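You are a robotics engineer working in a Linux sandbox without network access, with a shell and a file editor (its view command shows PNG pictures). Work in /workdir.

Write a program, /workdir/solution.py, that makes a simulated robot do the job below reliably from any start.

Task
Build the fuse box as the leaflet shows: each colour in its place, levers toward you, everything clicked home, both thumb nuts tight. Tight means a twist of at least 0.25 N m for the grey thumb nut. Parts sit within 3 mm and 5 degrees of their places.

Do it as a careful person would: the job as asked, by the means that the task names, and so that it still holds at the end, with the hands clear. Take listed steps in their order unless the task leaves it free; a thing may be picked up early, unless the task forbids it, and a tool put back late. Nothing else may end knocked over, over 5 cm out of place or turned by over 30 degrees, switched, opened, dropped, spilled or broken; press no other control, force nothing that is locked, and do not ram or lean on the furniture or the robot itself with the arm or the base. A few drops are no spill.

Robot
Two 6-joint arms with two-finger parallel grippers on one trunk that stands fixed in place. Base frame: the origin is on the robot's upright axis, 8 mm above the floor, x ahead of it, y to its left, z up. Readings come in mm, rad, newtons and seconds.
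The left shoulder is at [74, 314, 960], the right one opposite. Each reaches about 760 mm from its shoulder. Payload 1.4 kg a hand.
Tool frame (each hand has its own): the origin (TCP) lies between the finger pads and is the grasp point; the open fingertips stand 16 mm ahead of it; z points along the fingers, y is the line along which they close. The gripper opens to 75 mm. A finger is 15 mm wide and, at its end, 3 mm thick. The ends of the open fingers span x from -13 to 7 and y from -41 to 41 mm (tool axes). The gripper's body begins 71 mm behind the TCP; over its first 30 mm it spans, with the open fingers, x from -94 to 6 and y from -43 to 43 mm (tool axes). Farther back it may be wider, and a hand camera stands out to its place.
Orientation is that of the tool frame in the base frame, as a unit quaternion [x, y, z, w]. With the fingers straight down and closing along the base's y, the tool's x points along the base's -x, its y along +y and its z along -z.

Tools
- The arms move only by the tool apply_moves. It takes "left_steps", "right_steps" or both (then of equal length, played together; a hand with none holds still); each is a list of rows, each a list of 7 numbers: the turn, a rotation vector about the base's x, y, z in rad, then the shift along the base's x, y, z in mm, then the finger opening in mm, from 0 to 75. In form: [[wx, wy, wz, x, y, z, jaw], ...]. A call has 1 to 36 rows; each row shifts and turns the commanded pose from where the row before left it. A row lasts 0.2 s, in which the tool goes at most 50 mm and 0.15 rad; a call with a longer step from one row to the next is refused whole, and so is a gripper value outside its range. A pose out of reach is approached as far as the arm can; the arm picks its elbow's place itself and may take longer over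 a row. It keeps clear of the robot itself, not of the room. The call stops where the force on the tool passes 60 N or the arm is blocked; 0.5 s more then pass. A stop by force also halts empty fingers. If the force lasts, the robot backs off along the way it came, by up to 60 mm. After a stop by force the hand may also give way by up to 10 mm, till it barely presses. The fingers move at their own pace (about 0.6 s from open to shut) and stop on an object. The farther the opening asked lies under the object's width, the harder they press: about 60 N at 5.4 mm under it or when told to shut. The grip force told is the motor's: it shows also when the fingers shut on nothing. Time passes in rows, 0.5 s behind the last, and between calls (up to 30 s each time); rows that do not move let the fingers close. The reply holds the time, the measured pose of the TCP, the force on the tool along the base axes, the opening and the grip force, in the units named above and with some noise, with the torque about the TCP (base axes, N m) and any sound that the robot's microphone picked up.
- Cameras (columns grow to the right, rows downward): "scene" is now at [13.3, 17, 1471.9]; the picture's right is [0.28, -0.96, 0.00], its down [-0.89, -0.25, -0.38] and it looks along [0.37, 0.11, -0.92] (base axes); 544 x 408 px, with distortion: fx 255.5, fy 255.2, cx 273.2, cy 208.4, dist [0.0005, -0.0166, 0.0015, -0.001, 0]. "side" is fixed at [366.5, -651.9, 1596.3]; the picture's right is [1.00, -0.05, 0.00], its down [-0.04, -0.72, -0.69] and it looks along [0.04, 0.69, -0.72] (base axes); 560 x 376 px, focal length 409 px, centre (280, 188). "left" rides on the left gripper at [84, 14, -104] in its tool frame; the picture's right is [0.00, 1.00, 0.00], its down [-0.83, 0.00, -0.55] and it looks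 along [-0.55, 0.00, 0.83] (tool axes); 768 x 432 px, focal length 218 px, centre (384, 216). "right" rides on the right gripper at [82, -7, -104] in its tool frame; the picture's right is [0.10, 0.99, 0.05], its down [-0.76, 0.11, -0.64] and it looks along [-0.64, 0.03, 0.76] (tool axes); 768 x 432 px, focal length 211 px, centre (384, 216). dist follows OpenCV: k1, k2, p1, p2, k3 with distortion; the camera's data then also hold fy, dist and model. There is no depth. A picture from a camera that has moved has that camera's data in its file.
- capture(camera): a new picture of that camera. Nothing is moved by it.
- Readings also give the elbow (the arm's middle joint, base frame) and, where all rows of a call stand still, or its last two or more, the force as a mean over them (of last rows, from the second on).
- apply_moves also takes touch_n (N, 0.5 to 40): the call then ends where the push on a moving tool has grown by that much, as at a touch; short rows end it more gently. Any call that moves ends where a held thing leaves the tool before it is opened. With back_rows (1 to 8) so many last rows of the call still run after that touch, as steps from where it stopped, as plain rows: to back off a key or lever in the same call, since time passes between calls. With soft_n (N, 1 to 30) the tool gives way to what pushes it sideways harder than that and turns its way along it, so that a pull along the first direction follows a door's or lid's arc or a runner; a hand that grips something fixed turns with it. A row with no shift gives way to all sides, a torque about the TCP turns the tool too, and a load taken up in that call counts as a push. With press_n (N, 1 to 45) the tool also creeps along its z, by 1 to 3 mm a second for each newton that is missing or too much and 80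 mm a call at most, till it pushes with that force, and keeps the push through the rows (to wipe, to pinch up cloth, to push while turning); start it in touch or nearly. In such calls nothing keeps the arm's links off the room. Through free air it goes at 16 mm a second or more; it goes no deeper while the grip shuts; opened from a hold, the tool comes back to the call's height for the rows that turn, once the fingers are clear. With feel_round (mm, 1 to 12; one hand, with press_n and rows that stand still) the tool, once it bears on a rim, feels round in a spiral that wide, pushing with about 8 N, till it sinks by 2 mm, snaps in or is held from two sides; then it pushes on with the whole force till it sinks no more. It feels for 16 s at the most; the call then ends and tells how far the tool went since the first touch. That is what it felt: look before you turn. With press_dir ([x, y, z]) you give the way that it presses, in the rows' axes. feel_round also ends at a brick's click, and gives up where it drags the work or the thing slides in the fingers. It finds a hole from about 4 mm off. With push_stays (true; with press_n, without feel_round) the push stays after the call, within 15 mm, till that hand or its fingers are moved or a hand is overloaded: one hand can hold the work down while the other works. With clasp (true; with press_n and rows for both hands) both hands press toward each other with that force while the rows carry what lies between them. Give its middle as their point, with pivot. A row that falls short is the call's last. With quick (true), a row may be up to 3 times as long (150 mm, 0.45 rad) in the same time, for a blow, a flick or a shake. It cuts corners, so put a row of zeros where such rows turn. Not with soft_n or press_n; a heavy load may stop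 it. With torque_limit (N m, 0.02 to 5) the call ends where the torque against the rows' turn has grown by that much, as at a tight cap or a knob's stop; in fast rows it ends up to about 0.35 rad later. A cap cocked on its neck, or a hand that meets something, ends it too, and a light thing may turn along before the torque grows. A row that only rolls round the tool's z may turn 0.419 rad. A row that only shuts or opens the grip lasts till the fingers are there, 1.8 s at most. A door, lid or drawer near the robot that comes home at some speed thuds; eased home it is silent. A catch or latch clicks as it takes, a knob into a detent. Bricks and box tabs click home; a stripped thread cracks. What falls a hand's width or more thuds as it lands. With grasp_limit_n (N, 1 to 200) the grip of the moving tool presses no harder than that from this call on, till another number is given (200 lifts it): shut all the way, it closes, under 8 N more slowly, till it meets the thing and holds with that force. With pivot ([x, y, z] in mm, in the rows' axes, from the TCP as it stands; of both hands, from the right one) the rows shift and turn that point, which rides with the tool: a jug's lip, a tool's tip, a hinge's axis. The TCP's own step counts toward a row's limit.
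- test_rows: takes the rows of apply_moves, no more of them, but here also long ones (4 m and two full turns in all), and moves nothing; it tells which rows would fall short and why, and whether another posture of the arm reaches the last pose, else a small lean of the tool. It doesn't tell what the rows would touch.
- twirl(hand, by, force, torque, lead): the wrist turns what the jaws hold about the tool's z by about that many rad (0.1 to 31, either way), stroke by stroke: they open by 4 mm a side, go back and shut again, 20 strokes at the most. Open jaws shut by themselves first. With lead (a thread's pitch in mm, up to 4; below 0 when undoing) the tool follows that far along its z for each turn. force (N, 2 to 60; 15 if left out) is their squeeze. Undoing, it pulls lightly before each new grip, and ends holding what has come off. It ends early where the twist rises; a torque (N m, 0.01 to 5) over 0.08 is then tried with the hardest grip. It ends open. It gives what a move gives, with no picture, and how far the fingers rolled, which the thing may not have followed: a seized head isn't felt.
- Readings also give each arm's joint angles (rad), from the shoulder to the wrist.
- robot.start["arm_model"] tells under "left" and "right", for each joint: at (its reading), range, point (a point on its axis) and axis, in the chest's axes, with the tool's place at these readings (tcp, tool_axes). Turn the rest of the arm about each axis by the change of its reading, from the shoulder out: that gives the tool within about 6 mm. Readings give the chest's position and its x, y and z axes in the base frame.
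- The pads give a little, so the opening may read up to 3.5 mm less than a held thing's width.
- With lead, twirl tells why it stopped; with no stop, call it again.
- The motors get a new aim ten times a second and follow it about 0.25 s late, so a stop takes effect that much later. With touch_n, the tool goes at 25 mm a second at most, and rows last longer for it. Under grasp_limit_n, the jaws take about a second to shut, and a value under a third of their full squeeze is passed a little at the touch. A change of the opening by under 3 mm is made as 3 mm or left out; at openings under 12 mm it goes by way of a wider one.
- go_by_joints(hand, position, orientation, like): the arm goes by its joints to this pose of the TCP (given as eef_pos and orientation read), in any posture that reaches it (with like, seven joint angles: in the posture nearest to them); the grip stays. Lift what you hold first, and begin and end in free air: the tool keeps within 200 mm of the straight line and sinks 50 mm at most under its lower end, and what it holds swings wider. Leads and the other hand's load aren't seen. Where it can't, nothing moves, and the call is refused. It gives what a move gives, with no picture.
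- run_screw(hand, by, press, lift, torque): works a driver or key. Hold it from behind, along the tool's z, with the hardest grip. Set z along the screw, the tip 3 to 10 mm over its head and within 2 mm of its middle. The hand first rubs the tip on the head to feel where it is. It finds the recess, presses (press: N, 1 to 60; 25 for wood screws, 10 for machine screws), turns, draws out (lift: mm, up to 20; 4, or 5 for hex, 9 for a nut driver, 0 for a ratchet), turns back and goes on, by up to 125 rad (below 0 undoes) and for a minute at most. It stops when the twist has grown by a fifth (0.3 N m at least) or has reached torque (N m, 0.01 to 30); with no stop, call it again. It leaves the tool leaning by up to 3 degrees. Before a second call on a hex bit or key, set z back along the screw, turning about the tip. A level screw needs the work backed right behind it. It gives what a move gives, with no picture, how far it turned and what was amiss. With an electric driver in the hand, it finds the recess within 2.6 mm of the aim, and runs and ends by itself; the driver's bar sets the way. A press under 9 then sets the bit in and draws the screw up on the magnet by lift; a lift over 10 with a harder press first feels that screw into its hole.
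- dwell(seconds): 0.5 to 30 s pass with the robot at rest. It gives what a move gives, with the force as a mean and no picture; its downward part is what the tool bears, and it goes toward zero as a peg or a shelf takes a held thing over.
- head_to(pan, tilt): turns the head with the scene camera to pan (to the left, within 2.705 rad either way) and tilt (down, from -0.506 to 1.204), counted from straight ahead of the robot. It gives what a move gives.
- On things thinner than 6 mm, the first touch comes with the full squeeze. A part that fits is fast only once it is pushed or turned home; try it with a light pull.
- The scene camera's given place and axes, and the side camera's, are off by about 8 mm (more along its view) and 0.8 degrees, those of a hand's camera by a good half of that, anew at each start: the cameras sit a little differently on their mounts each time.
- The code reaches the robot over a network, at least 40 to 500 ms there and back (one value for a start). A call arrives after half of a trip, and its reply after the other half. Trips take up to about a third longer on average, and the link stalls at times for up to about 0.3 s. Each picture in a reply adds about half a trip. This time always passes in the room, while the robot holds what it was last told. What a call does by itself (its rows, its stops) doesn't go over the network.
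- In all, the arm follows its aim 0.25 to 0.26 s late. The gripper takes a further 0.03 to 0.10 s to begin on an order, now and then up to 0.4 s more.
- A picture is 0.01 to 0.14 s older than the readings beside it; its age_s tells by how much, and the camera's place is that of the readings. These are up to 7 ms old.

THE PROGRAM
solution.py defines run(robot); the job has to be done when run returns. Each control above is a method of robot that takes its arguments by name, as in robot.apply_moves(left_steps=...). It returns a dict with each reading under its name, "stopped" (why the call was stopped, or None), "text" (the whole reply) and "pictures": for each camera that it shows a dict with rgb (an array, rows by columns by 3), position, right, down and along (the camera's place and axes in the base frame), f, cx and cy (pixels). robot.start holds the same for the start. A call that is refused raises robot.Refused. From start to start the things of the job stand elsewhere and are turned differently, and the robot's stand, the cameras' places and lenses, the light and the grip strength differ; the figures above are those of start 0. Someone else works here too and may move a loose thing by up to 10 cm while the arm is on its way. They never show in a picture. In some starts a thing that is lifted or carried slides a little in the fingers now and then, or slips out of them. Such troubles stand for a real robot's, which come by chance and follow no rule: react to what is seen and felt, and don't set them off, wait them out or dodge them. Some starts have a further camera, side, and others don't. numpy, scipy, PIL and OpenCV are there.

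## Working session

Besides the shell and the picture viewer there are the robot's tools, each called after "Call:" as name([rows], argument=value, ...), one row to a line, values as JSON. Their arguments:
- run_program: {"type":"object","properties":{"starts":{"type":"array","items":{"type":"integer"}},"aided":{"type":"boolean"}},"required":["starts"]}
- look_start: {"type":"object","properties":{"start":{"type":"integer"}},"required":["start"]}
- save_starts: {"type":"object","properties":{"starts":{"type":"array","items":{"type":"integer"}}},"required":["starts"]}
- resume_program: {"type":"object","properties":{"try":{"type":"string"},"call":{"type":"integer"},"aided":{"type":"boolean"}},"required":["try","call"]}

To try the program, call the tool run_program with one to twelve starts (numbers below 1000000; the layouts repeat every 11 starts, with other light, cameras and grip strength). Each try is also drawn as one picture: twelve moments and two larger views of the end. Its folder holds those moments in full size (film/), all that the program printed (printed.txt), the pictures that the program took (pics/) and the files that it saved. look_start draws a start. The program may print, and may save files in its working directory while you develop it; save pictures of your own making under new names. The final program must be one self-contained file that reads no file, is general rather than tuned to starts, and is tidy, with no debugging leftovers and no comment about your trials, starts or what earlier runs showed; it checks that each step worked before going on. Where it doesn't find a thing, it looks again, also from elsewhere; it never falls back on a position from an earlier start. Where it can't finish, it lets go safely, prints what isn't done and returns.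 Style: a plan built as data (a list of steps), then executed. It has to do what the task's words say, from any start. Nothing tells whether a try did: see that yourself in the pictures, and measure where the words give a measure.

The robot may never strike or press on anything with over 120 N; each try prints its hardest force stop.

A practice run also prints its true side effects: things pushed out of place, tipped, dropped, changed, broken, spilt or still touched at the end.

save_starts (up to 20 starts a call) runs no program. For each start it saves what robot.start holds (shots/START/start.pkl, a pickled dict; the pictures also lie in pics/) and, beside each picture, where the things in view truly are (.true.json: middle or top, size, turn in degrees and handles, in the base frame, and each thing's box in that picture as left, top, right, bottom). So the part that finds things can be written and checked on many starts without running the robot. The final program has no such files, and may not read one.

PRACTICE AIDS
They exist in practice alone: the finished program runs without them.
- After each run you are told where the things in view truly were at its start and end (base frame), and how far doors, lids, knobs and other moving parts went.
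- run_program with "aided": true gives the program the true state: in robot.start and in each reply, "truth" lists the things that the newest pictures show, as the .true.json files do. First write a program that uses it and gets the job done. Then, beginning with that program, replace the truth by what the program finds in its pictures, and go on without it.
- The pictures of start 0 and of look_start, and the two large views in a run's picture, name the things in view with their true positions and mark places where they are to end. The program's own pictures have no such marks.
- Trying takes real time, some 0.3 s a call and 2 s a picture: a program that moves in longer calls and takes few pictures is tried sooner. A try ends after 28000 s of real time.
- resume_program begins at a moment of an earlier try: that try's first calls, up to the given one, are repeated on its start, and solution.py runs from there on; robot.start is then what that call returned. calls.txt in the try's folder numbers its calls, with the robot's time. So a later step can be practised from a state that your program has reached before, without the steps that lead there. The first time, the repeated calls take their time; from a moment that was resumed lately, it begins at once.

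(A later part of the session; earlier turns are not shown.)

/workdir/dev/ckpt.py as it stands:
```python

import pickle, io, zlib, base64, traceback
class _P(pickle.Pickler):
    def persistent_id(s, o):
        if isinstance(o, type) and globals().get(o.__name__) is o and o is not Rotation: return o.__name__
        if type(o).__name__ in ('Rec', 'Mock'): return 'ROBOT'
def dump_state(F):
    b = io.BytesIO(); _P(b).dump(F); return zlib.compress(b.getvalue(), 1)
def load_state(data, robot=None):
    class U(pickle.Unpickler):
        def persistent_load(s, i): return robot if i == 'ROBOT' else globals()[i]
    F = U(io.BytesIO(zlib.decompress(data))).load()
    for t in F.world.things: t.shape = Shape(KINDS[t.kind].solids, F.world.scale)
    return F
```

```bash
cd /workdir; cat > dev/tr.sh <<'EOF'
#!/bin/sh
# tr.sh RUN STARTS... : only troubles, with the line before
r=$1; shift
for s in "$@"; do echo "== $s"; grep -B1 -E '!!|##|missing \[.+\]' --no-group-separator /workdir/runs/0${r}_start$s/trace.txt | grep -v "^   off" | cut -c1-${W:-170} | awk '!s[$0]++' | head -${N:-40}; done
EOF
chmod +x dev/tr.sh; dev/tr.sh 17 6 8 0 1 3
```

```text
== 6
[74] grommet fit c0.0
[97] !! push home [1.1,0.0,2.9] [0.5,0.3,0.1] 0.3857044788493318
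[843] blue busbar fit c0.0
[1059] !! blue busbar: the blue busbar does not go into its place
## failed blue busbar 1059
## calls 1059 cpu 151
== 8
[265] blue fit c0.0
[291] !! blue: there is no free way for the right hand
[291] blue fit c0.5
## failed blue 291
## calls 291 cpu 93
== 0
[198] earth bar fit c0.6
[231] !! push home [-0.3,0.2,2.8] [-0.6,0.1,-0.2] 0.37789661235265437
[339] strip pick c9.7 r at[0,0,7] yy z[0.0,0.0,-1.0] sl0 lean1
[349] !! strip: the fingers shut to 8.6 mm, not 15.4 mm
[349] strip pick c10.1 r at[0,0,9] yy z[0.3,0.0,-1.0] sl0 lean15
[351] !! strip: the strip lies another way round
[385] strip fit c0.6
[433] !! strip: the strip sits another way round in the fingers
[433] strip hand_over c20.9 r at[59,0,12] yy z[-0.7,0.0,-0.7] sl0.0 lean50
[433] !! strip: there is no free way for the left hand
## failed strip 433
## calls 433 cpu 108
== 1
missing ['brown busbar'] scale 1.027
[131] grommet fit c0.0
[151] !! grommet: the right arm fell short
[171] earth bar pick c1.4 l at[0,0,7] yy z[0.0,0.0,-1.0] sl0 lean1
[173] !! earth bar: the earth bar is not where it was
[310] strip fit c0.0
[346] !! push home [-1.0,0.5,1.6] [0.0,0.6,0.4] 0.5855095608614533
[364] !! strip: the strip is not home
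[376] strip fit c0.0
[406] !! push home [0.1,0.0,0.5] [0.2,-0.4,0.1] 0.5859686819520056
[422] nut pick c4.6 l at[0,0,15] yy z[0.0,0.0,-1.0] sl0 lean1
[434] !! nut: the nut sits another way round in the fingers
## failed nut 434
## calls 434 cpu 110
== 3
[266] strip fit c0.0
[308] !! push home [-0.0,-0.3,1.2] [-0.1,0.1,-0.3] 0.630126157383255
## failed nut 326
## calls 326 cpu 90
```

```bash
cd /workdir && ./q "
L=loadlog(17,6); tcalls(L,843,912,'blue comb',('night rate',(90,0,6.2+33.35)))
print([ (e['n'],e['kw']['camera'][0]) for e in L[843:880] if e['name']=='capture'])
" | cut -c1-260; grep -n "def busbar_model" -A8 src/c_models.py;  grep -n "def breaker_model" -B16 -A10 src/c_models.py | cut -c1-150
```

```text
 | [-140,-30,37]F[6,-1,-2]
844 capl est[-2.6,40.2,66.7][1.1,0.8,180.0] 144/0.16 true[2.0,40.1,68.1] y-79 t2 b0.51 | [0,-2,-4]F[2,0,-1] | [202,541,-114]F[-3,-4,1]
847 capr est[0.0,41.0,66.9][0.2,0.9,179.8] 188/0.54 true[4.2,40.8,66.1] y-79 t1 b0.49
848 capl est[0.1,41.2,66.9][-0.1,1.0,179.9] 144/0.20 true[4.2,40.8,66.1] y-79 t1 b0.51 | [-1,0,-5]F[-3,0,-1] | [1,0,-1]F[-3,0,-1]
851 capr est[0.9,40.6,62.2][0.2,-0.6,-179.7] 182/0.43 true[5.2,40.7,61.1] y-79 t0 b0.48
852 capl est[1.1,40.6,62.3][0.5,-0.6,-179.8] 142/0.16 true[5.2,40.7,61.1] y-79 t1 b0.52 | [0,1,-1]F[3,-1,-2] | [0,0,-4]F[1,0,0] | [0,0,-4]F[0,0,1] | [0,0,-3]F[0,1,3] | [0,0,-1]F[-1,1,4] | [0,0,-1]F[-1,2,4]
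859 capr est[0.1,40.3,53.7][0.2,-0.5,-179.7] 142/0.35 true[4.2,40.9,53.1] y-79 t1 b0.45
860 capl est[0.4,40.3,54.2][0.7,-0.4,-179.9] 141/0.16 true[4.2,40.9,53.1] y-79 t1 b0.52 | [-202,-540,115]F[3,-4,2] | [-3,7,-9]F[-3,1,10] | [-5,6,-8]F[1,0,16] | [-3,6,-7]F[0,1,21] | [-4,6,-7]F[0,1,25] | [-4,7,-7]F[-1,1,27] | [-5,6,-7]F[-1,1,31] | [-4,7,-7]F[-6,
873 capl est[-0.1,39.6,61.3][0.7,-0.2,-180.0] 140/0.17 true[2.9,39.8,60.0] y-79 t1 b0.51 | [238,569,-91]F[-1,-1,1]
875 capr est[-0.4,39.7,60.3][-0.4,-0.4,-180.0] 95/0.31 true[3.0,39.9,60.0] y-79 t1 b0.51
876 capl est[-0.2,39.5,59.9][-0.2,-0.4,-180.0] 137/0.17 true[3.0,39.9,60.0] y-79 t1 b0.54 | [1,0,1]F[0,1,-3] | [1,-1,0]F[-2,1,-2] | [1,-1,0]F[-7,2,0] | [0,0,-1]F[2,1,1]
881 capr est[-0.1,40.6,61.5][-0.0,0.1,-179.9] 96/0.30 true[4.1,40.7,61.0] y-79 t1 b0.50
882 capl est[0.7,40.2,61.7][-0.3,-0.1,180.0] 136/0.18 true[4.1,40.6,61.0] y-79 t1 b0.50 | [0,0,0]F[1,0,0] | [0,0,-4]F[1,0,1] | [0,0,-4]F[-3,1,0] | [0,0,-2]F[-3,1,2]
887 capr est[-0.2,40.4,52.6][0.2,-0.1,-180.0] 2/0.00 true[4.1,40.7,53.0] y-79 t1 b0.51
888 capl est[0.2,40.3,53.1][-0.7,0.1,179.9] 132/0.18 true[4.1,40.7,53.0] y-79 t1 b0.56 | [-239,-570,90]F[1,-2,0] | [-4,6,-8]F[3,0,8] | [-2,7,-8]F[-2,2,12] | [-4,7,-8]F[1,0,20] | [-3,6,-7]F[-2,1,24] | [-5,6,-7]F[-1,1,27] | [-4,6,-7]F[-1,1,29] | [-4,6,-7]F[-3,1,
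902 capl est[0.3,39.6,62.8][-0.7,-0.1,179.8] 130/0.18 true[3.8,39.3,62.0] y-79 t1 b0.53 | [240,569,-88]F[-1,0,1]
904 capr est[-0.0,39.5,62.4][0.3,0.1,179.8] 98/0.36 true[3.8,39.4,61.9] y-79 t1 b0.49
905 capl est[0.4,39.6,62.3][-0.0,0.1,179.8] 132/0.18 true[3.8,39.4,61.9] y-79 t1 b0.52 | [0,0,-1]F[4,-2,-1] | [0,-1,-1]F[3,0,-1]
908 capr est[0.6,39.7,61.5][-0.0,-0.2,-179.8] 95/0.36 true[4.0,40.4,60.9] y-79 t1 b0.49
909 capl est[0.7,40.0,61.4][0.2,-0.1,-179.9] 130/0.17 true[4.0,40.4,60.9] y-79 t1 b0.46 | [0,0,0]F[-4,2,0] | [0,0,0]F[-5,0,0] | [0,0,-4]F[-4,1,2]
[(844, 'l'), (847, 'r'), (848, 'l'), (851, 'r'), (852, 'l'), (859, 'r'), (860, 'l'), (873, 'l'), (875, 'r'), (876, 'l')]
83:def busbar_model(colour):
84-    teeth = [block((x - 2.8, x + 2.8), 0.7, (-7.7, 0), 'copper') for x in np.arange(-4, 5) * PITCH]
85-    return [block(78.1, 2.8, (0, 11), colour)] + teeth
86-
87-
88-def earth_model():
89-    screws = [drum(x, 0, 2.6, (14.8, 16.3), 'zinc', 8) for x in np.arange(-4, 5) * 10.65]
90-    return [block(53.1, 5.6, (0, 10.7), 'fir'), block(48.3, 3.9, (10.7, 14.8), 'bronze')] + screws
91-
56-                   for j in (-1, 1)]
57-        solids += [decal((x - 0.63, x + 0.63), (k * 24.8, k * 40.9), 7.1, 'ink') for x in np.arange(-3.5, 5) * PITCH]
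58-    return solids + [decal((x - 7.5, x + 7.5), 2.7, 11.4, 'black') for x in np.arange(-3, 4) * 28.95]
59-
60-
61-def housing(half, colour, pocket):
62-    """The body that all devices on the rail share; `pocket` is where the busbars' teeth go in."""
63-    solids = [block(half, 43.5, (5.2, 42.6), 'white'), block(half, 21.6, (42.6, 64), 'white'),
64-              decal(half, (3, 21.6), 64, colour), block(half, (21.6, 21.66), (56.4, 64), colour)]
65-    for k in (-1, 1):
66-        solids.append(block(half, (k * 17.3, k * 43.5), (0, 5.2), 'white'))
67-        if pocket is not None:
68-            solids.append(decal((pocket - 3.8, pocket + 3.8), (k * 37.6, k * 40.7), 42.6, 'black'))
69-    return solids
70-
71-
72:def breaker_model(colour, lever_top):
73-    return housing(8.35, colour, None if colour == 'orange' else 0) + [
74-        decal(6.3, (-16.3, -2), 64, 'black'), block(5.4, (-15, -9), (64, lever_top), colour)]
75-
76-
77-def switch_model():
78-    return housing(17, 'black', PITCH / 2) + [
79-        decal(6.3, (-16.3, -2), 64, 'black'), block(5.4, (-15, -9), (64, 71.3), 'black'),
80-        block((9.4, 15.2), (-15, -6.5), (64, 66), 'yellow')]
81-
82-
```

```bash
cd /workdir && ./q "
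L=loadlog(17,6); print([(e['n'],e['r']['left_eef_pos'][2],round(e['r']['left_mean force'][2])) for e in L[883:901] if 'left_mean force' in e['r']])
print([(e['n'],t['foot_top_z'],t['tilt']) for e in L[843:] if e['name']=='capture' and e['kw']['camera']=='left' for t in e['r']['truth'] if 'blue comb' in t['name'] and t['centre'][2]<806]); print([(t['name'],t['foot_top_z'],t.get('size')) for t in L[860]['r']['truth']][:8])
sounds(L[843:])
crops([(L[n],'blue busbar') for n in (851,859,852,860)],size=480,cols=2,mode='raw')
" | cut -c1-900
```

```text
[(884, 824.0, 1), (885, 819.3, 0), (886, 817.6, 2), (889, 817.6, 1), (890, 816.3, 8), (891, 814.7, 12), (892, 813.1, 20), (893, 811.1, 24), (894, 808.0, 27), (895, 803.6, 29), (896, 802.5, 34), (897, 801.4, 40), (898, 799.8, 45), (899, 799.0, 49), (900, 817.8, 0)]
[(860, [788.0, 808.0], 1), (873, [794.0, 815.0], 1), (876, [794.0, 815.0], 1), (888, [788.0, 808.0], 1), (932, [788.0, 808.0], 2), (971, [795.0, 816.0], 2), (975, [792.0, 813.0], 3), (1000, [795.0, 816.0], 1), (1015, [794.0, 815.0], 1), (1045, [788.0, 809.0], 1)]
[('cable grommet', [749.0, 767.0], [36.0, 12.0, 17.0]), ('cable grommet', [749.0, 767.0], [36.0, 12.0, 17.0]), ('brown comb busbar', [741.0, 767.0], [161.0, 6.0, 20.0]), ('blue comb busbar', [788.0, 808.0], [161.0, 6.0, 20.0]), ('fuse box cover', [741.0, 802.0], [255.0, 169.0, 60.0]), ('green earth bar', [761.0, 777.0], [109.0, 12.0, 15.0]), ('residual current switch', [751.0, 825.0], [35.0, 90.0, 74.0]), ('twenty amp breaker', [751.0, 824.0], [17.0, 90.0, 73.0])]
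[]
```

View /workdir/v/a.png

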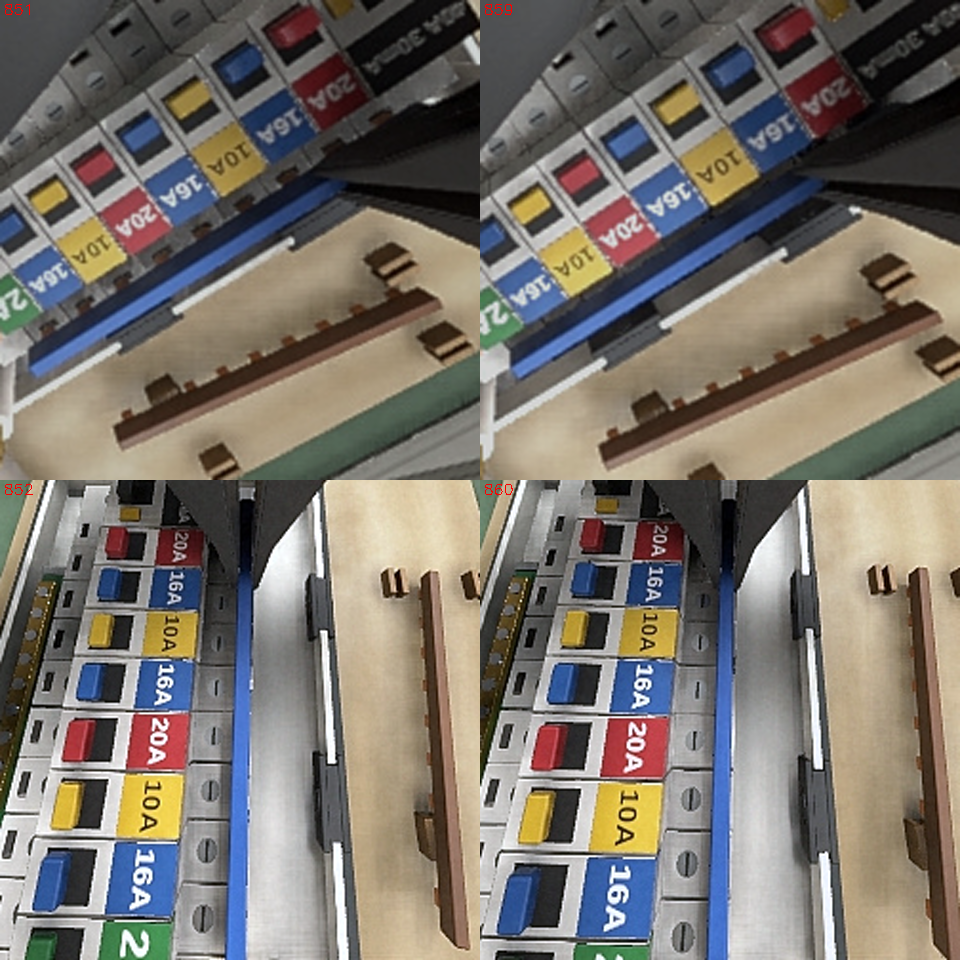

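```bash
cd /workdir && ./q "
best=[]
for run,st in ((17,6),(17,0),(17,1),(17,3)):
    for e in loadlog(run,st):
        if 'things' in e and e['n']>41:
            P=e['things'][0][1]@e['leaflet']@turn('x',-30); v=View.__new__(View)
            c=apply(inv(e['cam'])@P,[0,0,130])
            if c[2]>50 and abs(c[0]/c[2])<.9 and abs(c[1]/c[2])<.6: best.append((c[2]/np.sqrt(abs(unit(c)@(inv(e['cam'])@P)[:3,1]))*np.sqrt(c[2]/np.linalg.norm(c)),run,st,e['n'],e,P))
best.sort(key=lambda b:b[0]); print([b[:4] for b in best[:5]])
ims=[]
for b in best[:1]+best[6:7]:
    v=eview(b[4]); X,Z=np.meshgrid(np.arange(-210,210,.5),np.arange(295,0,-.5)); ims.append(np.clip(sample(v.rgb,v.project(apply(b[5],np.dstack([X,0*X,Z])))),0,255).astype(np.uint8))
sheet(ims,2,'a')
"
```

```text
[(np.float64(265.46410530923794), 17, 6, 604), (np.float64(270.7580852727339), 17, 3, 194), (np.float64(274.90753741803354), 17, 6, 601), (np.float64(275.194215861203), 17, 3, 201), (np.float64(278.427840656886), 17, 3, 192)]
```

View /workdir/v/a.png

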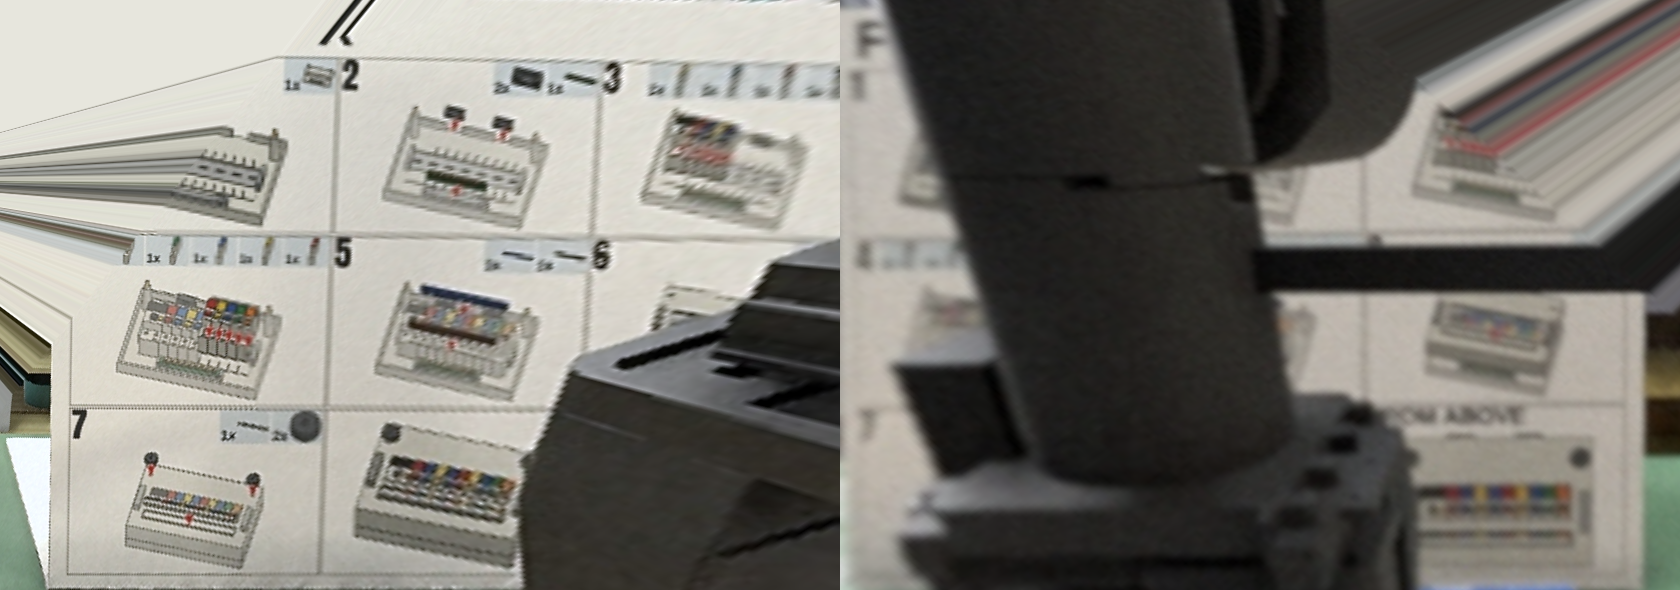

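```bash
cd /workdir && ./q "
L0=loadlog(17,0); moves(L0,'brown comb'); moves(L0[330:],'strip',3)
L1=loadlog(17,1); moves(L1,'blue comb');moves(L1[:190],'earth',3); tcalls(L1,146,151,'grommet'); tcalls(L1,334,364,'strip')
crops([(L0[n],'strip') for n in (340,350,432)]+[(L1[172],'earth bar'),(L1[433],'nut'),(L1[423],'nut')],size=330,cols=4)
" | cut -c1-400; sed -n '/\[2[0-9][0-9]\]/,$p' runs/017_start0/trace.txt | cut -c1-120 | head -24; sed -n '/\[171/,/\[310/p' runs/017_start1/trace.txt | cut -c1-120
```

```text
3 [597.0, 217.0, 753.0] 118.0 4 [741.0, 766.0]
54 [590.0, 213.0, 744.0] 120.0 90 [741.0, 747.0]
3 [648.0, 246.0, 757.0] 104.0 3 [746.0, 767.0]
153 [650.0, 246.0, 755.0] 105.0 14 [741.0, 768.0]
3 [417.0, 7.0, 750.0] -86.0 0 [742.0, 758.0]
119 [426.0, -44.0, 750.0] -86.0 0 [742.0, 758.0]
 | [0,0,-4]F[-2,1,1] | [0,0,-1]F[-5,1,1]
148 capr est[44.6,82.3,21.8][-0.2,-0.5,-0.2] 28/0.50 true[543.0,200.0,767.0] y100 t0 b0.50
149 capl est[44.6,82.3,21.7][-0.4,-0.4,-0.2] 68/0.36 true[543.0,200.0,767.0] y100 t0 b0.53 | [-170,-713,132]F[-2,-5,0] | [-153,-673,33]F[2,-3,1]
 | [-2,2,-4]F[-2,2,25] | [-2,4,-4]F[-2,1,25] | [-3,3,-4]F[-4,2,30] | [-4,4,-4]F[-1,0,38] | [-2,3,-4]F[-2,1,44] | [-2,3,-3]F[-2,1,50] | [18,-27,32]F[-2,2,4] | [0,0,2]F[-4,2,0] | [0,0,0]F[0,0,0] w23.8 | [0,0,10]F[0,0,-1] | [0,0,9]F[2,0,-2]
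345 capl b0.40 | [0,0,0]F[3,-1,-1] w0.0 | [-11,57,4]F[-4,2,0]
348 capl b0.35 | [0,0,-7]F[1,0,1] | [1,0,-1]F[-2,0,0] | [0,0,-7]F[-2,0,8]
352 capl b0.36 | [-3,-4,-5]F[0,-1,15] | [-2,-4,-4]F[0,0,21] | [-2,-3,-4]F[-1,0,26] | [-2,-3,-4]F[0,0,27] | [-2,-3,-4]F[1,0,32] | [-1,-2,-4]F[1,0,39] | [-1,-3,-4]F[0,0,46] | [-1,-1,-2]F[2,-1,48] | [12,23,30]F[-1,-2,8] | [0,0,25]F[1,0,0]
363 capl b0.37 | [-1,2,-12]F[1,0,1]
[231] !! push home [-0.3,0.2,2.8] [-0.6,0.1,-0.2] 0.37789661235265437
   off [0.4,-0.2,1.9] [1.5,-0.7,-0.4] sup 0.29 base [0.1,0.2,0.1] [-0.2,0.0,0.0]
[249] cover pick c16.5 r at[-114,-29,53] yx z[0.0,-0.7,-0.7] sl0 lean45
[268] cover lay c0.0 [310.0,0.0]
[279] cover pick c4.6 l at[-114,-12,50] yx z[0.0,-0.0,-1.0] sl0 lean0
[295] cover fit c0.0
   off [-0.0,0.5,0.6] [-0.0,-0.0,-0.0] sup 0.51 base [-0.0,-0.1,0.3] [-0.2,0.0,0.1]
[339] strip pick c9.7 r at[0,0,7] yy z[0.0,0.0,-1.0] sl0 lean1
[349] !! strip: the fingers shut to 8.6 mm, not 15.4 mm
[349] strip pick c10.1 r at[0,0,9] yy z[0.3,0.0,-1.0] sl0 lean15
[351] !! strip: the strip lies another way round
[351] strip pick c18.9 r at[59,0,5] yz z[-0.3,-1.0,0.0] sl0 lean14
[367] strip hand_over c0.0 l at[0,0,11] yy z[0.3,0.0,-1.0] sl0.0 lean30
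[385] strip fit c0.6
[433] !! strip: the strip sits another way round in the fingers
[433] strip hand_over c20.9 r at[59,0,12] yy z[-0.7,0.0,-0.7] sl0.0 lean50
[433] !! strip: there is no free way for the left hand
[433] strip hand_over c20.9 r at[59,0,12] yy z[-0.7,0.0,-0.7] sl0.0 lean50
[433] !! strip: there is no free way for the left hand
[433] strip hand_over c20.9 r at[59,0,12] yy z[-0.7,0.0,-0.7] sl0.0 lean50
[433] !! strip: there is no free way for the left hand
[433] strip hand_over c20.9 r at[59,0,12] yy z[-0.7,0.0,-0.7] sl0.0 lean50
[433] !! strip: there is no free way for the left hand
[433] strip hand_over c20.9 r at[59,0,12] yy z[-0.7,0.0,-0.7] sl0.0 lean50
[171] earth bar pick c1.4 l at[0,0,7] yy z[0.0,0.0,-1.0] sl0 lean1
[173] !! earth bar: the earth bar is not where it was
[182] earth bar pick c1.6 l at[0,0,9] yy z[0.3,0.0,-1.0] sl0 lean16
[194] earth bar fit c0.0
   off [0.1,-0.0,1.3] [-0.1,-0.2,0.2] sup 0.38 base [0.3,0.2,0.0] [-0.1,-0.1,-0.0]
[217] cover pick c19.1 r at[-117,-30,54] yx z[0.0,-0.7,-0.7] sl0 lean45
[231] cover lay c0.0 [310.0,-220.0]Traceback (most recent call last):
  File "/workdir/dev/q.py", line 1, in <module>
    exec(open('/workdir/dev/lib.py').read()); exec(sys.argv[1])
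                                              ~~~~^^^^^^^^^^^^^
  File "<string>", line 4, in <module>
  File "<string>", line 109, in crops
  File "<string>", line 53, in eview
KeyError: 'camera'
```

View /workdir/v/a.png

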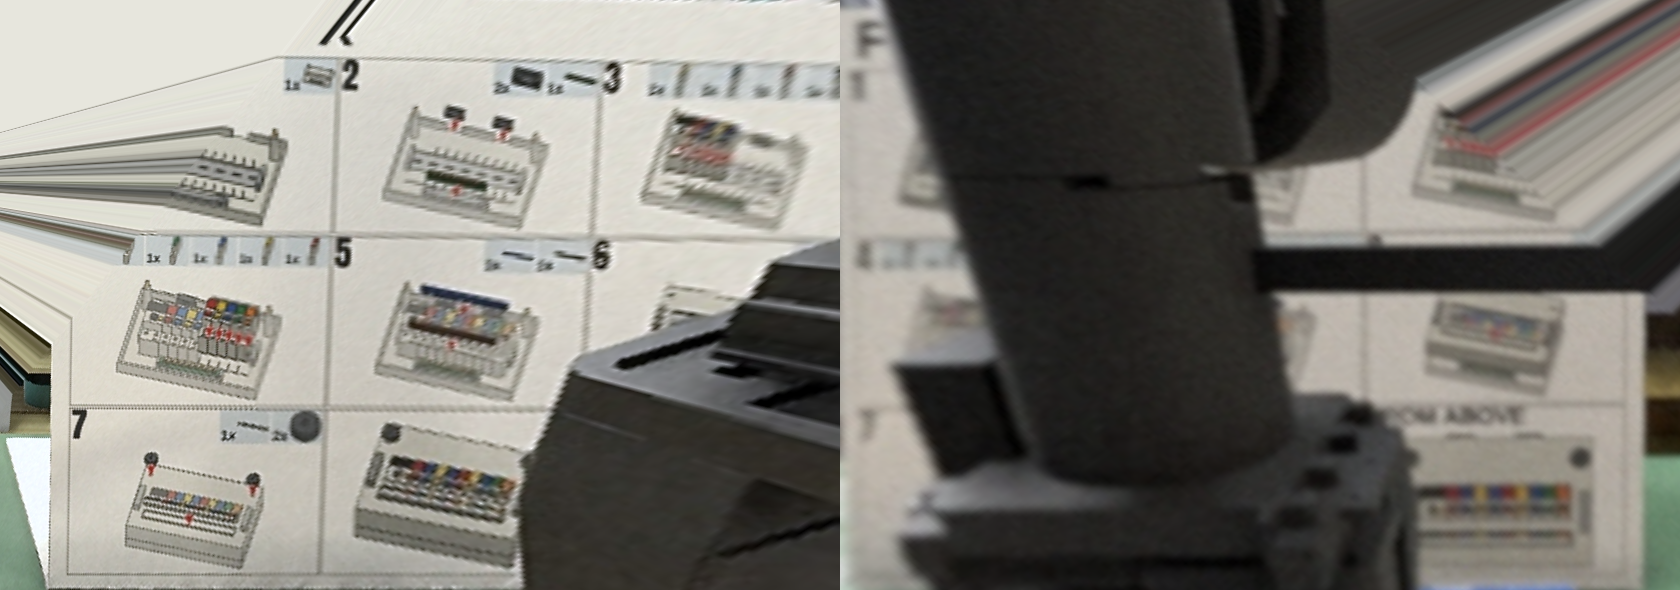

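```bash
cd /workdir && cat >> dev/lib.py <<'EOF'
def cap(L,n): return min((e for e in L if 'things' in e),key=lambda e:abs(e['n']-n+.1))
EOF
./q "
L0=loadlog(17,0); L1=loadlog(17,1)
crops([(cap(L0,n),'strip') for n in (340,350,424,432)]+[(cap(L1,433),'nut'),(cap(L1,423),'nut')],size=330,cols=4)
tcalls(L0,385,432,'strip')
print([l for l in L1[150]['r']['text'].split('\n') if 'reach' in l]); calls(L1,427,434)
" | cut -c1-300
```

```text
 | [32,162,-105]F[2,0,0]
386 capl est[2.8,-44.4,85.2][-0.0,-0.3,-0.2] 350/0.08 b0.38 | [-1,2,0]F[3,-2,0] | [-1,0,-8]F[-2,1,1] | [-2,2,-5]F[-2,0,5] | [145,593,-182]F[-1,1,2]
391 capr est[1.8,-44.1,81.1][-0.1,-1.9,0.2] 289/0.24 b0.47
392 capl est[2.6,-43.5,81.2][0.1,-2.1,0.4] 318/0.07 b0.34
393 capr est[2.0,-43.6,81.2][0.2,-1.9,0.7] 279/0.25 b0.47
394 capl est[2.2,-43.5,81.2][0.2,-1.9,0.7] 319/0.07 b0.32 | [0,0,-4]F[-3,2,6]
396 capr est[2.9,-44.2,77.6][-0.2,-4.3,0.8] 280/0.19 b0.49
397 capl est[2.8,-43.7,77.7][-0.0,-4.3,1.0] 326/0.04 b0.37 | [0,0,16]F[0,0,0]
399 capl est[-4.5,-46.4,85.3][-0.7,-1.3,1.1] 337/0.07 b0.38 | [-2,5,5]F[1,0,-2]
401 capr est[-4.9,-46.5,85.3][-0.9,-0.3,0.7] 288/0.29 b0.46
402 capl est[-4.5,-46.3,85.3][-0.8,-0.4,0.8] 328/0.11 b0.40 | [2,-4,-9]F[-2,2,4]
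404 capr est[2.0,-43.1,81.1][-0.2,-1.4,0.0] 255/0.16 b0.47
405 capl est[2.0,-42.5,81.3][0.1,-1.5,0.2] 329/0.06 b0.35 | [0,0,-4]F[-1,2,6]
407 capr est[2.4,-42.2,79.3][-0.1,-2.6,0.0] 272/0.17 b0.47
408 capl est[3.1,-42.3,79.6][0.0,-2.7,-0.1] 326/0.06 b0.33 | [0,0,14]F[0,0,0]
410 capl est[-2.7,-45.0,84.4][-0.7,-0.8,0.0] 328/0.08 b0.31 | [0,-1,-1]F[-1,-1,2]
412 capr est[-2.6,-45.0,84.1][-0.5,-1.1,-1.6] 286/0.30 b0.48
413 capl est[-2.2,-44.9,84.1][-0.4,-1.3,-1.5] 360/0.13 b0.32 | [0,-3,-8]F[-2,2,4] | [-2,2,-6]F[0,2,7]
416 capr est[4.3,-44.0,78.5][0.5,-1.3,-0.2] 276/0.12 b0.47
417 capl est[5.9,-43.3,79.5][0.8,-1.7,-0.1] 352/0.09 b0.34
418 capr est[6.2,-43.4,79.6][0.9,-3.5,-0.2] 275/0.19 b0.49
419 capl est[6.2,-43.3,79.6][0.9,-3.5,-0.1] 356/0.10 b0.35 | [0,0,15]F[-2,0,-1]
421 capl est[-0.7,-46.9,87.5][-0.1,-0.9,0.1] 347/0.11 b0.33 | [-1,-2,3]F[2,2,-2]
423 capr est[-0.3,-47.1,87.2][0.0,-1.1,-0.5] 289/0.27 b0.52
424 capl est[0.1,-46.8,87.4][0.0,-1.1,-0.5] 343/0.07 b0.34 | [1,1,-11]F[-2,2,5]
426 capr est[2.0,-44.9,80.7][0.0,-2.2,-0.9] 265/0.18 b0.52
427 capl est[2.3,-44.3,80.8][0.3,-2.4,-0.8] 323/0.11 b0.32 | [0,0,-4]F[-2,2,6]
429 capr est[3.2,-44.1,78.8][-0.3,-4.2,-0.7] 277/0.17 b0.50
430 capl est[3.4,-43.8,78.6][-0.4,-4.2,-0.7] 350/0.07 b0.36 | [0,0,15]F[2,1,0]
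432 capl est[-3.5,-46.1,86.3][-0.9,-2.0,-0.4] 359/0.09 b0.34
['right hand out of reach, approached as far as the arm can: row 6 (row 6: the arm would meet the other arm; short by 14.0 mm and 0.0 rad)']
427 l 2 [-0.6, -0.2, 0.1]  -> [583.5, 363.7, 775.5] F [-5, -1, 0] w 36.0 
428 l 3 [0.1, 0.0, -14.0]  -> [583.2, 363.7, 761.6] F [-1, 1, 2] w 36.0 
429 cap l  base 0.39
430 l 2 [0.0, 0.0, 0.0]  -> [583.1, 363.9, 761.6] F [-5, -1, 1] w 25.6 
431 l 3 [-0.0, -0.0, 3.0]  -> [583.8, 363.8, 763.4] F [-4, 0, 1] w 25.6 
432 l 3 [-0.1, -0.0, 12.0]  -> [583.5, 363.7, 774.6] F [-8, -1, -1] w 25.6 
433 cap l  | nut [-112.4, 150.9, 9.0] [-1.1, -1.8, -153.4] 66 0.35 base 0.39
```

View /workdir/v/a.png

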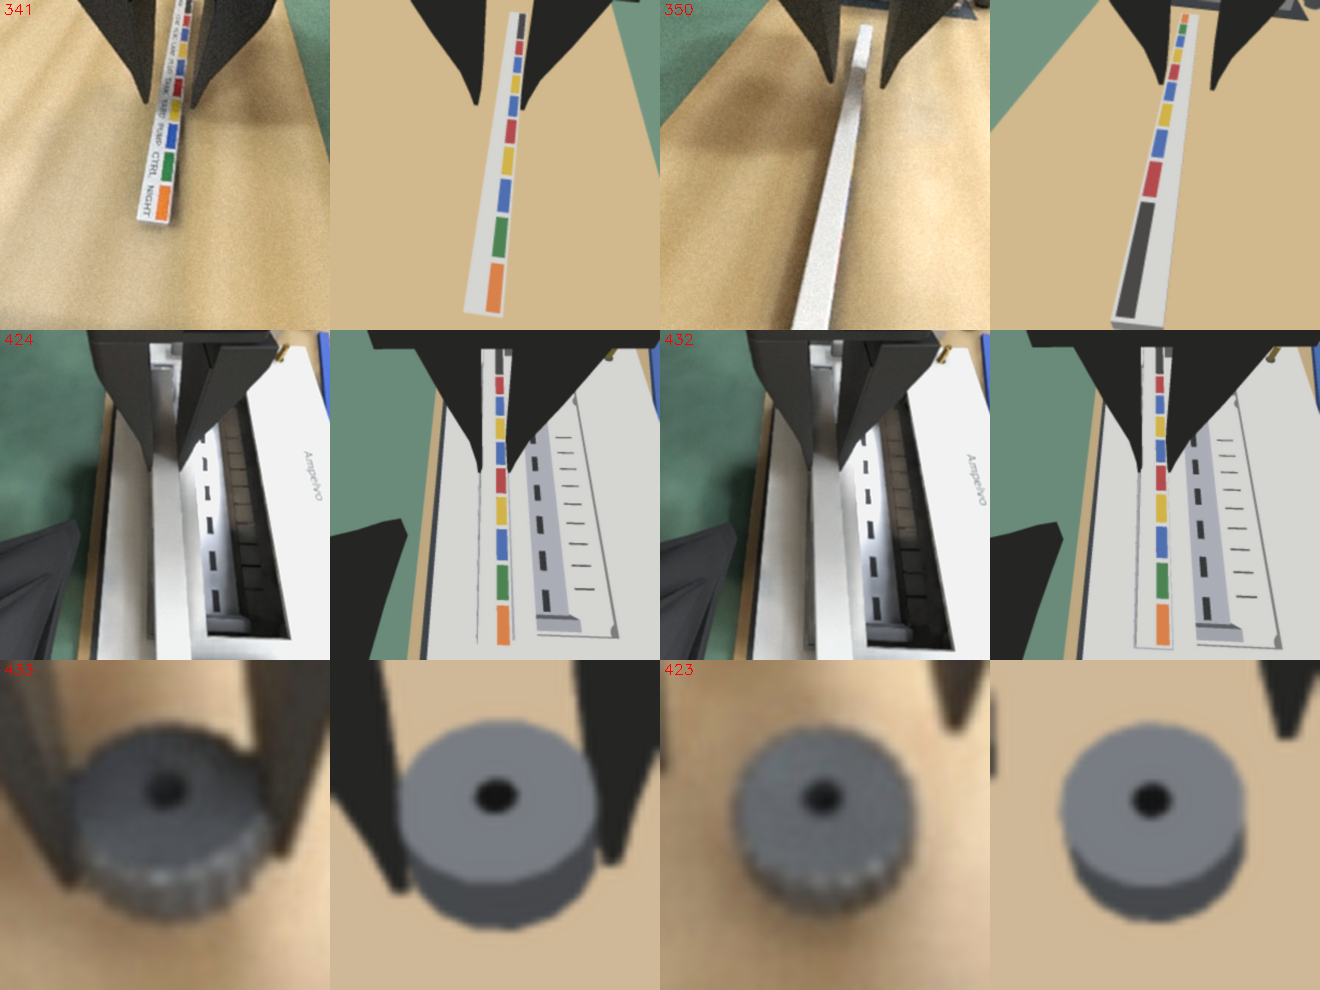

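```bash
cd /workdir && ls runs/017_start3/*.bin runs/017_start8/*.bin | tail -50 | xargs -n1 basename | tr '\n' ' '; ./q "
L0=loadlog(17,0)
print([(e['n'],e['kw']['camera'][0],n,round(float(u),2),T[:3,3].round().astype(int).tolist()) for e in L0[41:350] if 'things' in e for k,T,n,u,h in e['things'] if k=='strip' and n>150][::4])
calls(L0,340,349)
F=ck(17,3,265); W=F.world; print([fmt(p.pose) for p in W.parts if p.kind=='nut'],[fmt(inv(W.base.pose)@p.pose) for p in W.parts if p.kind=='nut'])
for p in W.parts:
    if p.kind=='strip': W.put(p,F.seat(PLAN[16]),W.base,spread(1,1))
for p in W.parts:
    if p.kind=='nut':
        R=Route(W,p,raised(F.seat(PLAN[17]),7),[]); print([np.linalg.norm((p.centre-ROOT[s])[:2]).round() for s in SIDES],np.min([c for *_,c in R.pick_ups()],axis=(0,2)),np.min([R.at(p.pose@t,None) for t in R.kind.twins],axis=(0,2)),np.min([R.at(R.goal@t,R.relief) for t in R.kind.twins],axis=(0,2)))
" | cut -c1-1200
```

```text
ck0041_pick.bin ck0041_survey.bin ck0054_fit.bin ck0077_pick.bin ck0089_fit.bin ck0115_pick.bin ck0128_hand_over.bin ck0152_fit.bin ck0187_pick.bin ck0201_lay.bin ck0211_pick.bin ck0224_fit.bin ck0251_pick.bin ck0265_fit.bin ck0307_push_home.bin ck0041_pick.bin ck0041_survey.bin ck0054_fit.bin ck0077_pick.bin ck0088_fit.bin ck0114_pick.bin ck0126_hand_over.bin ck0144_fit.bin ck0169_pick.bin ck0184_fit.bin ck0208_pick.bin ck0218_fit.bin ck0254_pick.bin ck0264_fit.bin ck0290_fit.bin [(43, 'r', 444, 0.48, [522, -81, 740]), (107, 'r', 292, 0.47, [521, -82, 740]), (119, 'r', 341, 0.46, [521, -83, 739]), (136, 'l', 260, 0.49, [521, -82, 739]), (159, 'r', 292, 0.52, [521, -82, 739]), (179, 'r', 329, 0.07, [521, -82, 739]), (196, 'r', 210, 0.02, [521, -82, 738]), (345, 'r', 348, 0.04, [521, -82, 738])]
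340 r 20 [279.0, 411.3, -200.9]  -> [508.8, -91.4, 775.1] F [-6, -2, 1] w 24.1 
341 cap r  base 0.00
342 r 2 [-3.3, -2.4, -5.2]  -> [504.8, -94.0, 768.7] F [6, 1, -1] w 24.1 
343 cap r  base 0.00
344 r 3 [0.0, 0.0, -14.0]  -> [507.1, -93.9, 757.5] F [-1, 0, 1] w 24.1 
345 cap r  base 0.00
346 r 2 [-2.1, -0.9, -1.3]  -> [505.7, -93.4, 757.3] F [-4, -1, 4] w 24.1 
347 r 2 [0.0, 0.0, 0.0]  -> [506.3, -93.3, 757.2] F [4, 2, 4] w 8.6 
348 r 2 [0.0, 0.0, 0.0]  -> [507.7, -92.9, 757.2] F [-3, -1, 4] w 24.8 
349 r 28 [2.3, -3.0, 22.7]  -> [504.6, -99.2, 777.2] F [-4, -2, 0] w 24.8 
['[721.9, 134.7, 743.7] [-1.0, 4.7, 99.7]', '[689.6, 94.4, 743.7] [2.4, 3.1, 171.9]'] ['[-236.1, 188.0, -2.1] [5.4, -2.7, -163.1]', '[-192.1, 160.9, -2.1] [0.7, -2.7, -91.0]']
[np.float64(682.0), np.float64(792.0)] [inf inf] [1.019   inf] [0.572 0.929]
[np.float64(662.0), np.float64(743.0)] [inf inf] [0.903   inf] [0.572 0.929]
```

```bash
cd /workdir && for s in 0 3; do cp runs/017_start$s/ck0041_survey.bin dev/sv/17_$s.ck; done; cp runs/015_start1/ck0041_survey.bin dev/sv/15_1.ck; grep -n "def cover_model" -A14 src/c_models.py | cut -c1-160; ./q "
L1=loadlog(17,1); L3=loadlog(17,3)
tcalls(L1,322,334,'strip'); tcalls(L1,385,421,'strip'); tcalls(L3,284,324,'strip')
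show(L1,[e['n'] for e in (cap(L1,309),cap(L1,345),cap(L1,320),cap(L1,323))],win=(184,0,584,260),s=2,mode='raw')
" | cut -c1-330
```

```text
109:def cover_model():
110-    solids, skirt, top, rim = [], (0, 40), (40, 42.9), (42.9, 45.3)
111-    for k in (-1, 1):
112-        solids += [block(123.7, (k * 22.2, k * 81.9), top, 'white'), block((k * 96.5, k * 123.7), 22.2, top, 'white'),
113-                   block(123.7, (k * 79, k * 81.9), skirt, 'white'), block((k * 121, k * 123.7), 79, skirt, 'white'),
114-                   block((k * 108.8, k * 119.4), (-37.4, 13.3), (42.9, 57.4), 'grey'),
115-                   block(98.4, (STRIP_Y + k * 8.45, STRIP_Y + k * 10.3), rim, 'grey'),
116-                   block((k * 96.3, k * 98.4), (STRIP_Y - 8.45, STRIP_Y + 8.45), rim, 'grey'),
117-                   drum(k * STUD_X, STUD_Y, 4, (42.9, 42.96), 'ink', 8)]
118-    return solids
119-
120-
121-def fingers_model(opening, levels):
122-    """The fingers between some of their cross sections, which are counted from the tip."""
123-    sections = [(14.8, (-5.9, 5.8), 0.1, 2.4), (1.8, (-17.5, 7.6), 0.15, 3.4), (-16, (-32.4, 7.6), 1, 7.2),
 | [0,0,0]F[-2,0,1] | [0,0,0]F[-3,1,0] | [0,0,0]F[-3,1,-2] | [0,0,1]F[0,0,-1] | [0,1,0]F[3,0,-1] | [0,0,-4]F[2,0,1] | [0,0,-3]F[0,0,8]
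329 capr est[-0.5,-45.7,74.2][0.4,0.1,0.1] 92/0.13 b0.55
330 capl est[-0.6,-45.7,74.4][0.4,0.3,0.3] 174/0.50 b0.39 | [-97,-626,99]F[1,-2,1] | [-1,4,-4]F[0,0,14] | [-2,3,-4]F[0,0,20] | [-2,2,-4]F[-2,2,25]

385 capl est[-0.0,-46.5,77.9][0.2,0.0,-0.2] 304/0.58 b0.38 | [0,0,-4]F[-1,0,1] | [0,0,-3]F[0,-1,6]
388 capr est[0.1,-46.1,73.8][0.9,0.1,-0.4] 217/0.32 b0.53
389 capl est[0.1,-46.1,73.9][1.0,0.2,-0.2] 281/0.56 b0.39 | [-84,-630,103]F[2,-2,0] | [-1,-3,-4]F[3,-2,13] | [0,-4,-4]F[2,-1,18] | [0,-3,-4]F[1,-1,25] | [-1,-3,-4]F[0,0,27] | [-1,-2,-4]F[1,-1,29] | [-1,-4,-4]F[2,0,36] | [0,-2,-4]F[-2,1,40] | [-2,-1,-4]F[1,0,46] | [0,0,-1]F[4,-2,50] | [6,22,32]F[-5,1,5] | [0,0,3]F[-4,1,1] | [0,0,
405 capl b0.39 | [0,0,0]F[-1,0,-1] w0.0 | [-3,-1,-1]F[1,-1,0]
408 capl b0.47 | [2,2,-7]F[0,-1,1] | [0,1,-1]F[0,-1,1] | [0,0,-7]F[4,0,8]
412 capl b0.45 | [2,4,-4]F[1,0,13] | [1,3,-4]F[1,0,19] | [0,2,-4]F[-2,1,25] | [-1,3,-4]F[0,1,28] | [0,3,-4]F[0,0,28] | [0,3,-4]F[0,0,34]heard: snap | [-2,-18,23]F[-3,1,3] | [0,0,25]F[0,0,-2]
421 capl b0.42
 | [0,0,0]F[3,3,0] | [0,0,1]F[-3,-2,0] | [0,0,-4]F[0,0,1] | [0,0,-3]F[-5,-3,3] | [0,0,-2]F[-1,-1,6]
289 capl est[1.6,-44.9,70.8][0.1,-0.3,-0.3] 257/0.36 b0.46
290 capr est[1.0,-44.6,70.6][0.3,-0.1,-0.0] 325/0.51 b0.33 | [-70,550,101]F[-1,-1,-2] | [-1,1,-5]F[-4,-3,9] | [-2,0,-5]F[-2,-1,17] | [-1,1,-5]F[1,1,23] | [0,2,-5]F[-1,-1,26] | [-1,1,-5]F[2,2,29] | [0,3,-5]F[2,2,33] | [0,3,-5]F[-1,0,37] | [-1,2,-5]F[4,3,44] | [1,3,-4]F[-5,-3,46] | [-3,-1,-2]F[6,4,51] | [9,-16,45]F[-2,0,7] | [0,0,
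307 capr b0.33 | [0,0,0]F[-2,-1,-1] w0.0 | [-1,3,1]F[4,2,-1]
310 capr b0.34 | [1,0,-6]F[-2,0,1] | [0,0,-2]F[1,1,1] | [-1,0,0]F[-1,-1,0] | [0,0,-7]F[-1,0,1]
315 capr b0.37 | [0,0,-4]F[5,4,7] | [0,4,-5]F[0,1,11] | [-3,3,-5]F[-4,-1,16] | [-5,3,-5]F[0,0,22] | [-3,2,-5]F[-2,-1,27] | [-3,1,-5]F[-1,-1,28] | [-3,1,-5]F[0,-1,32]heard: snap | [17,-14,30]F[-2,0,3] | [0,0,25]F[-1,0,-2]
```

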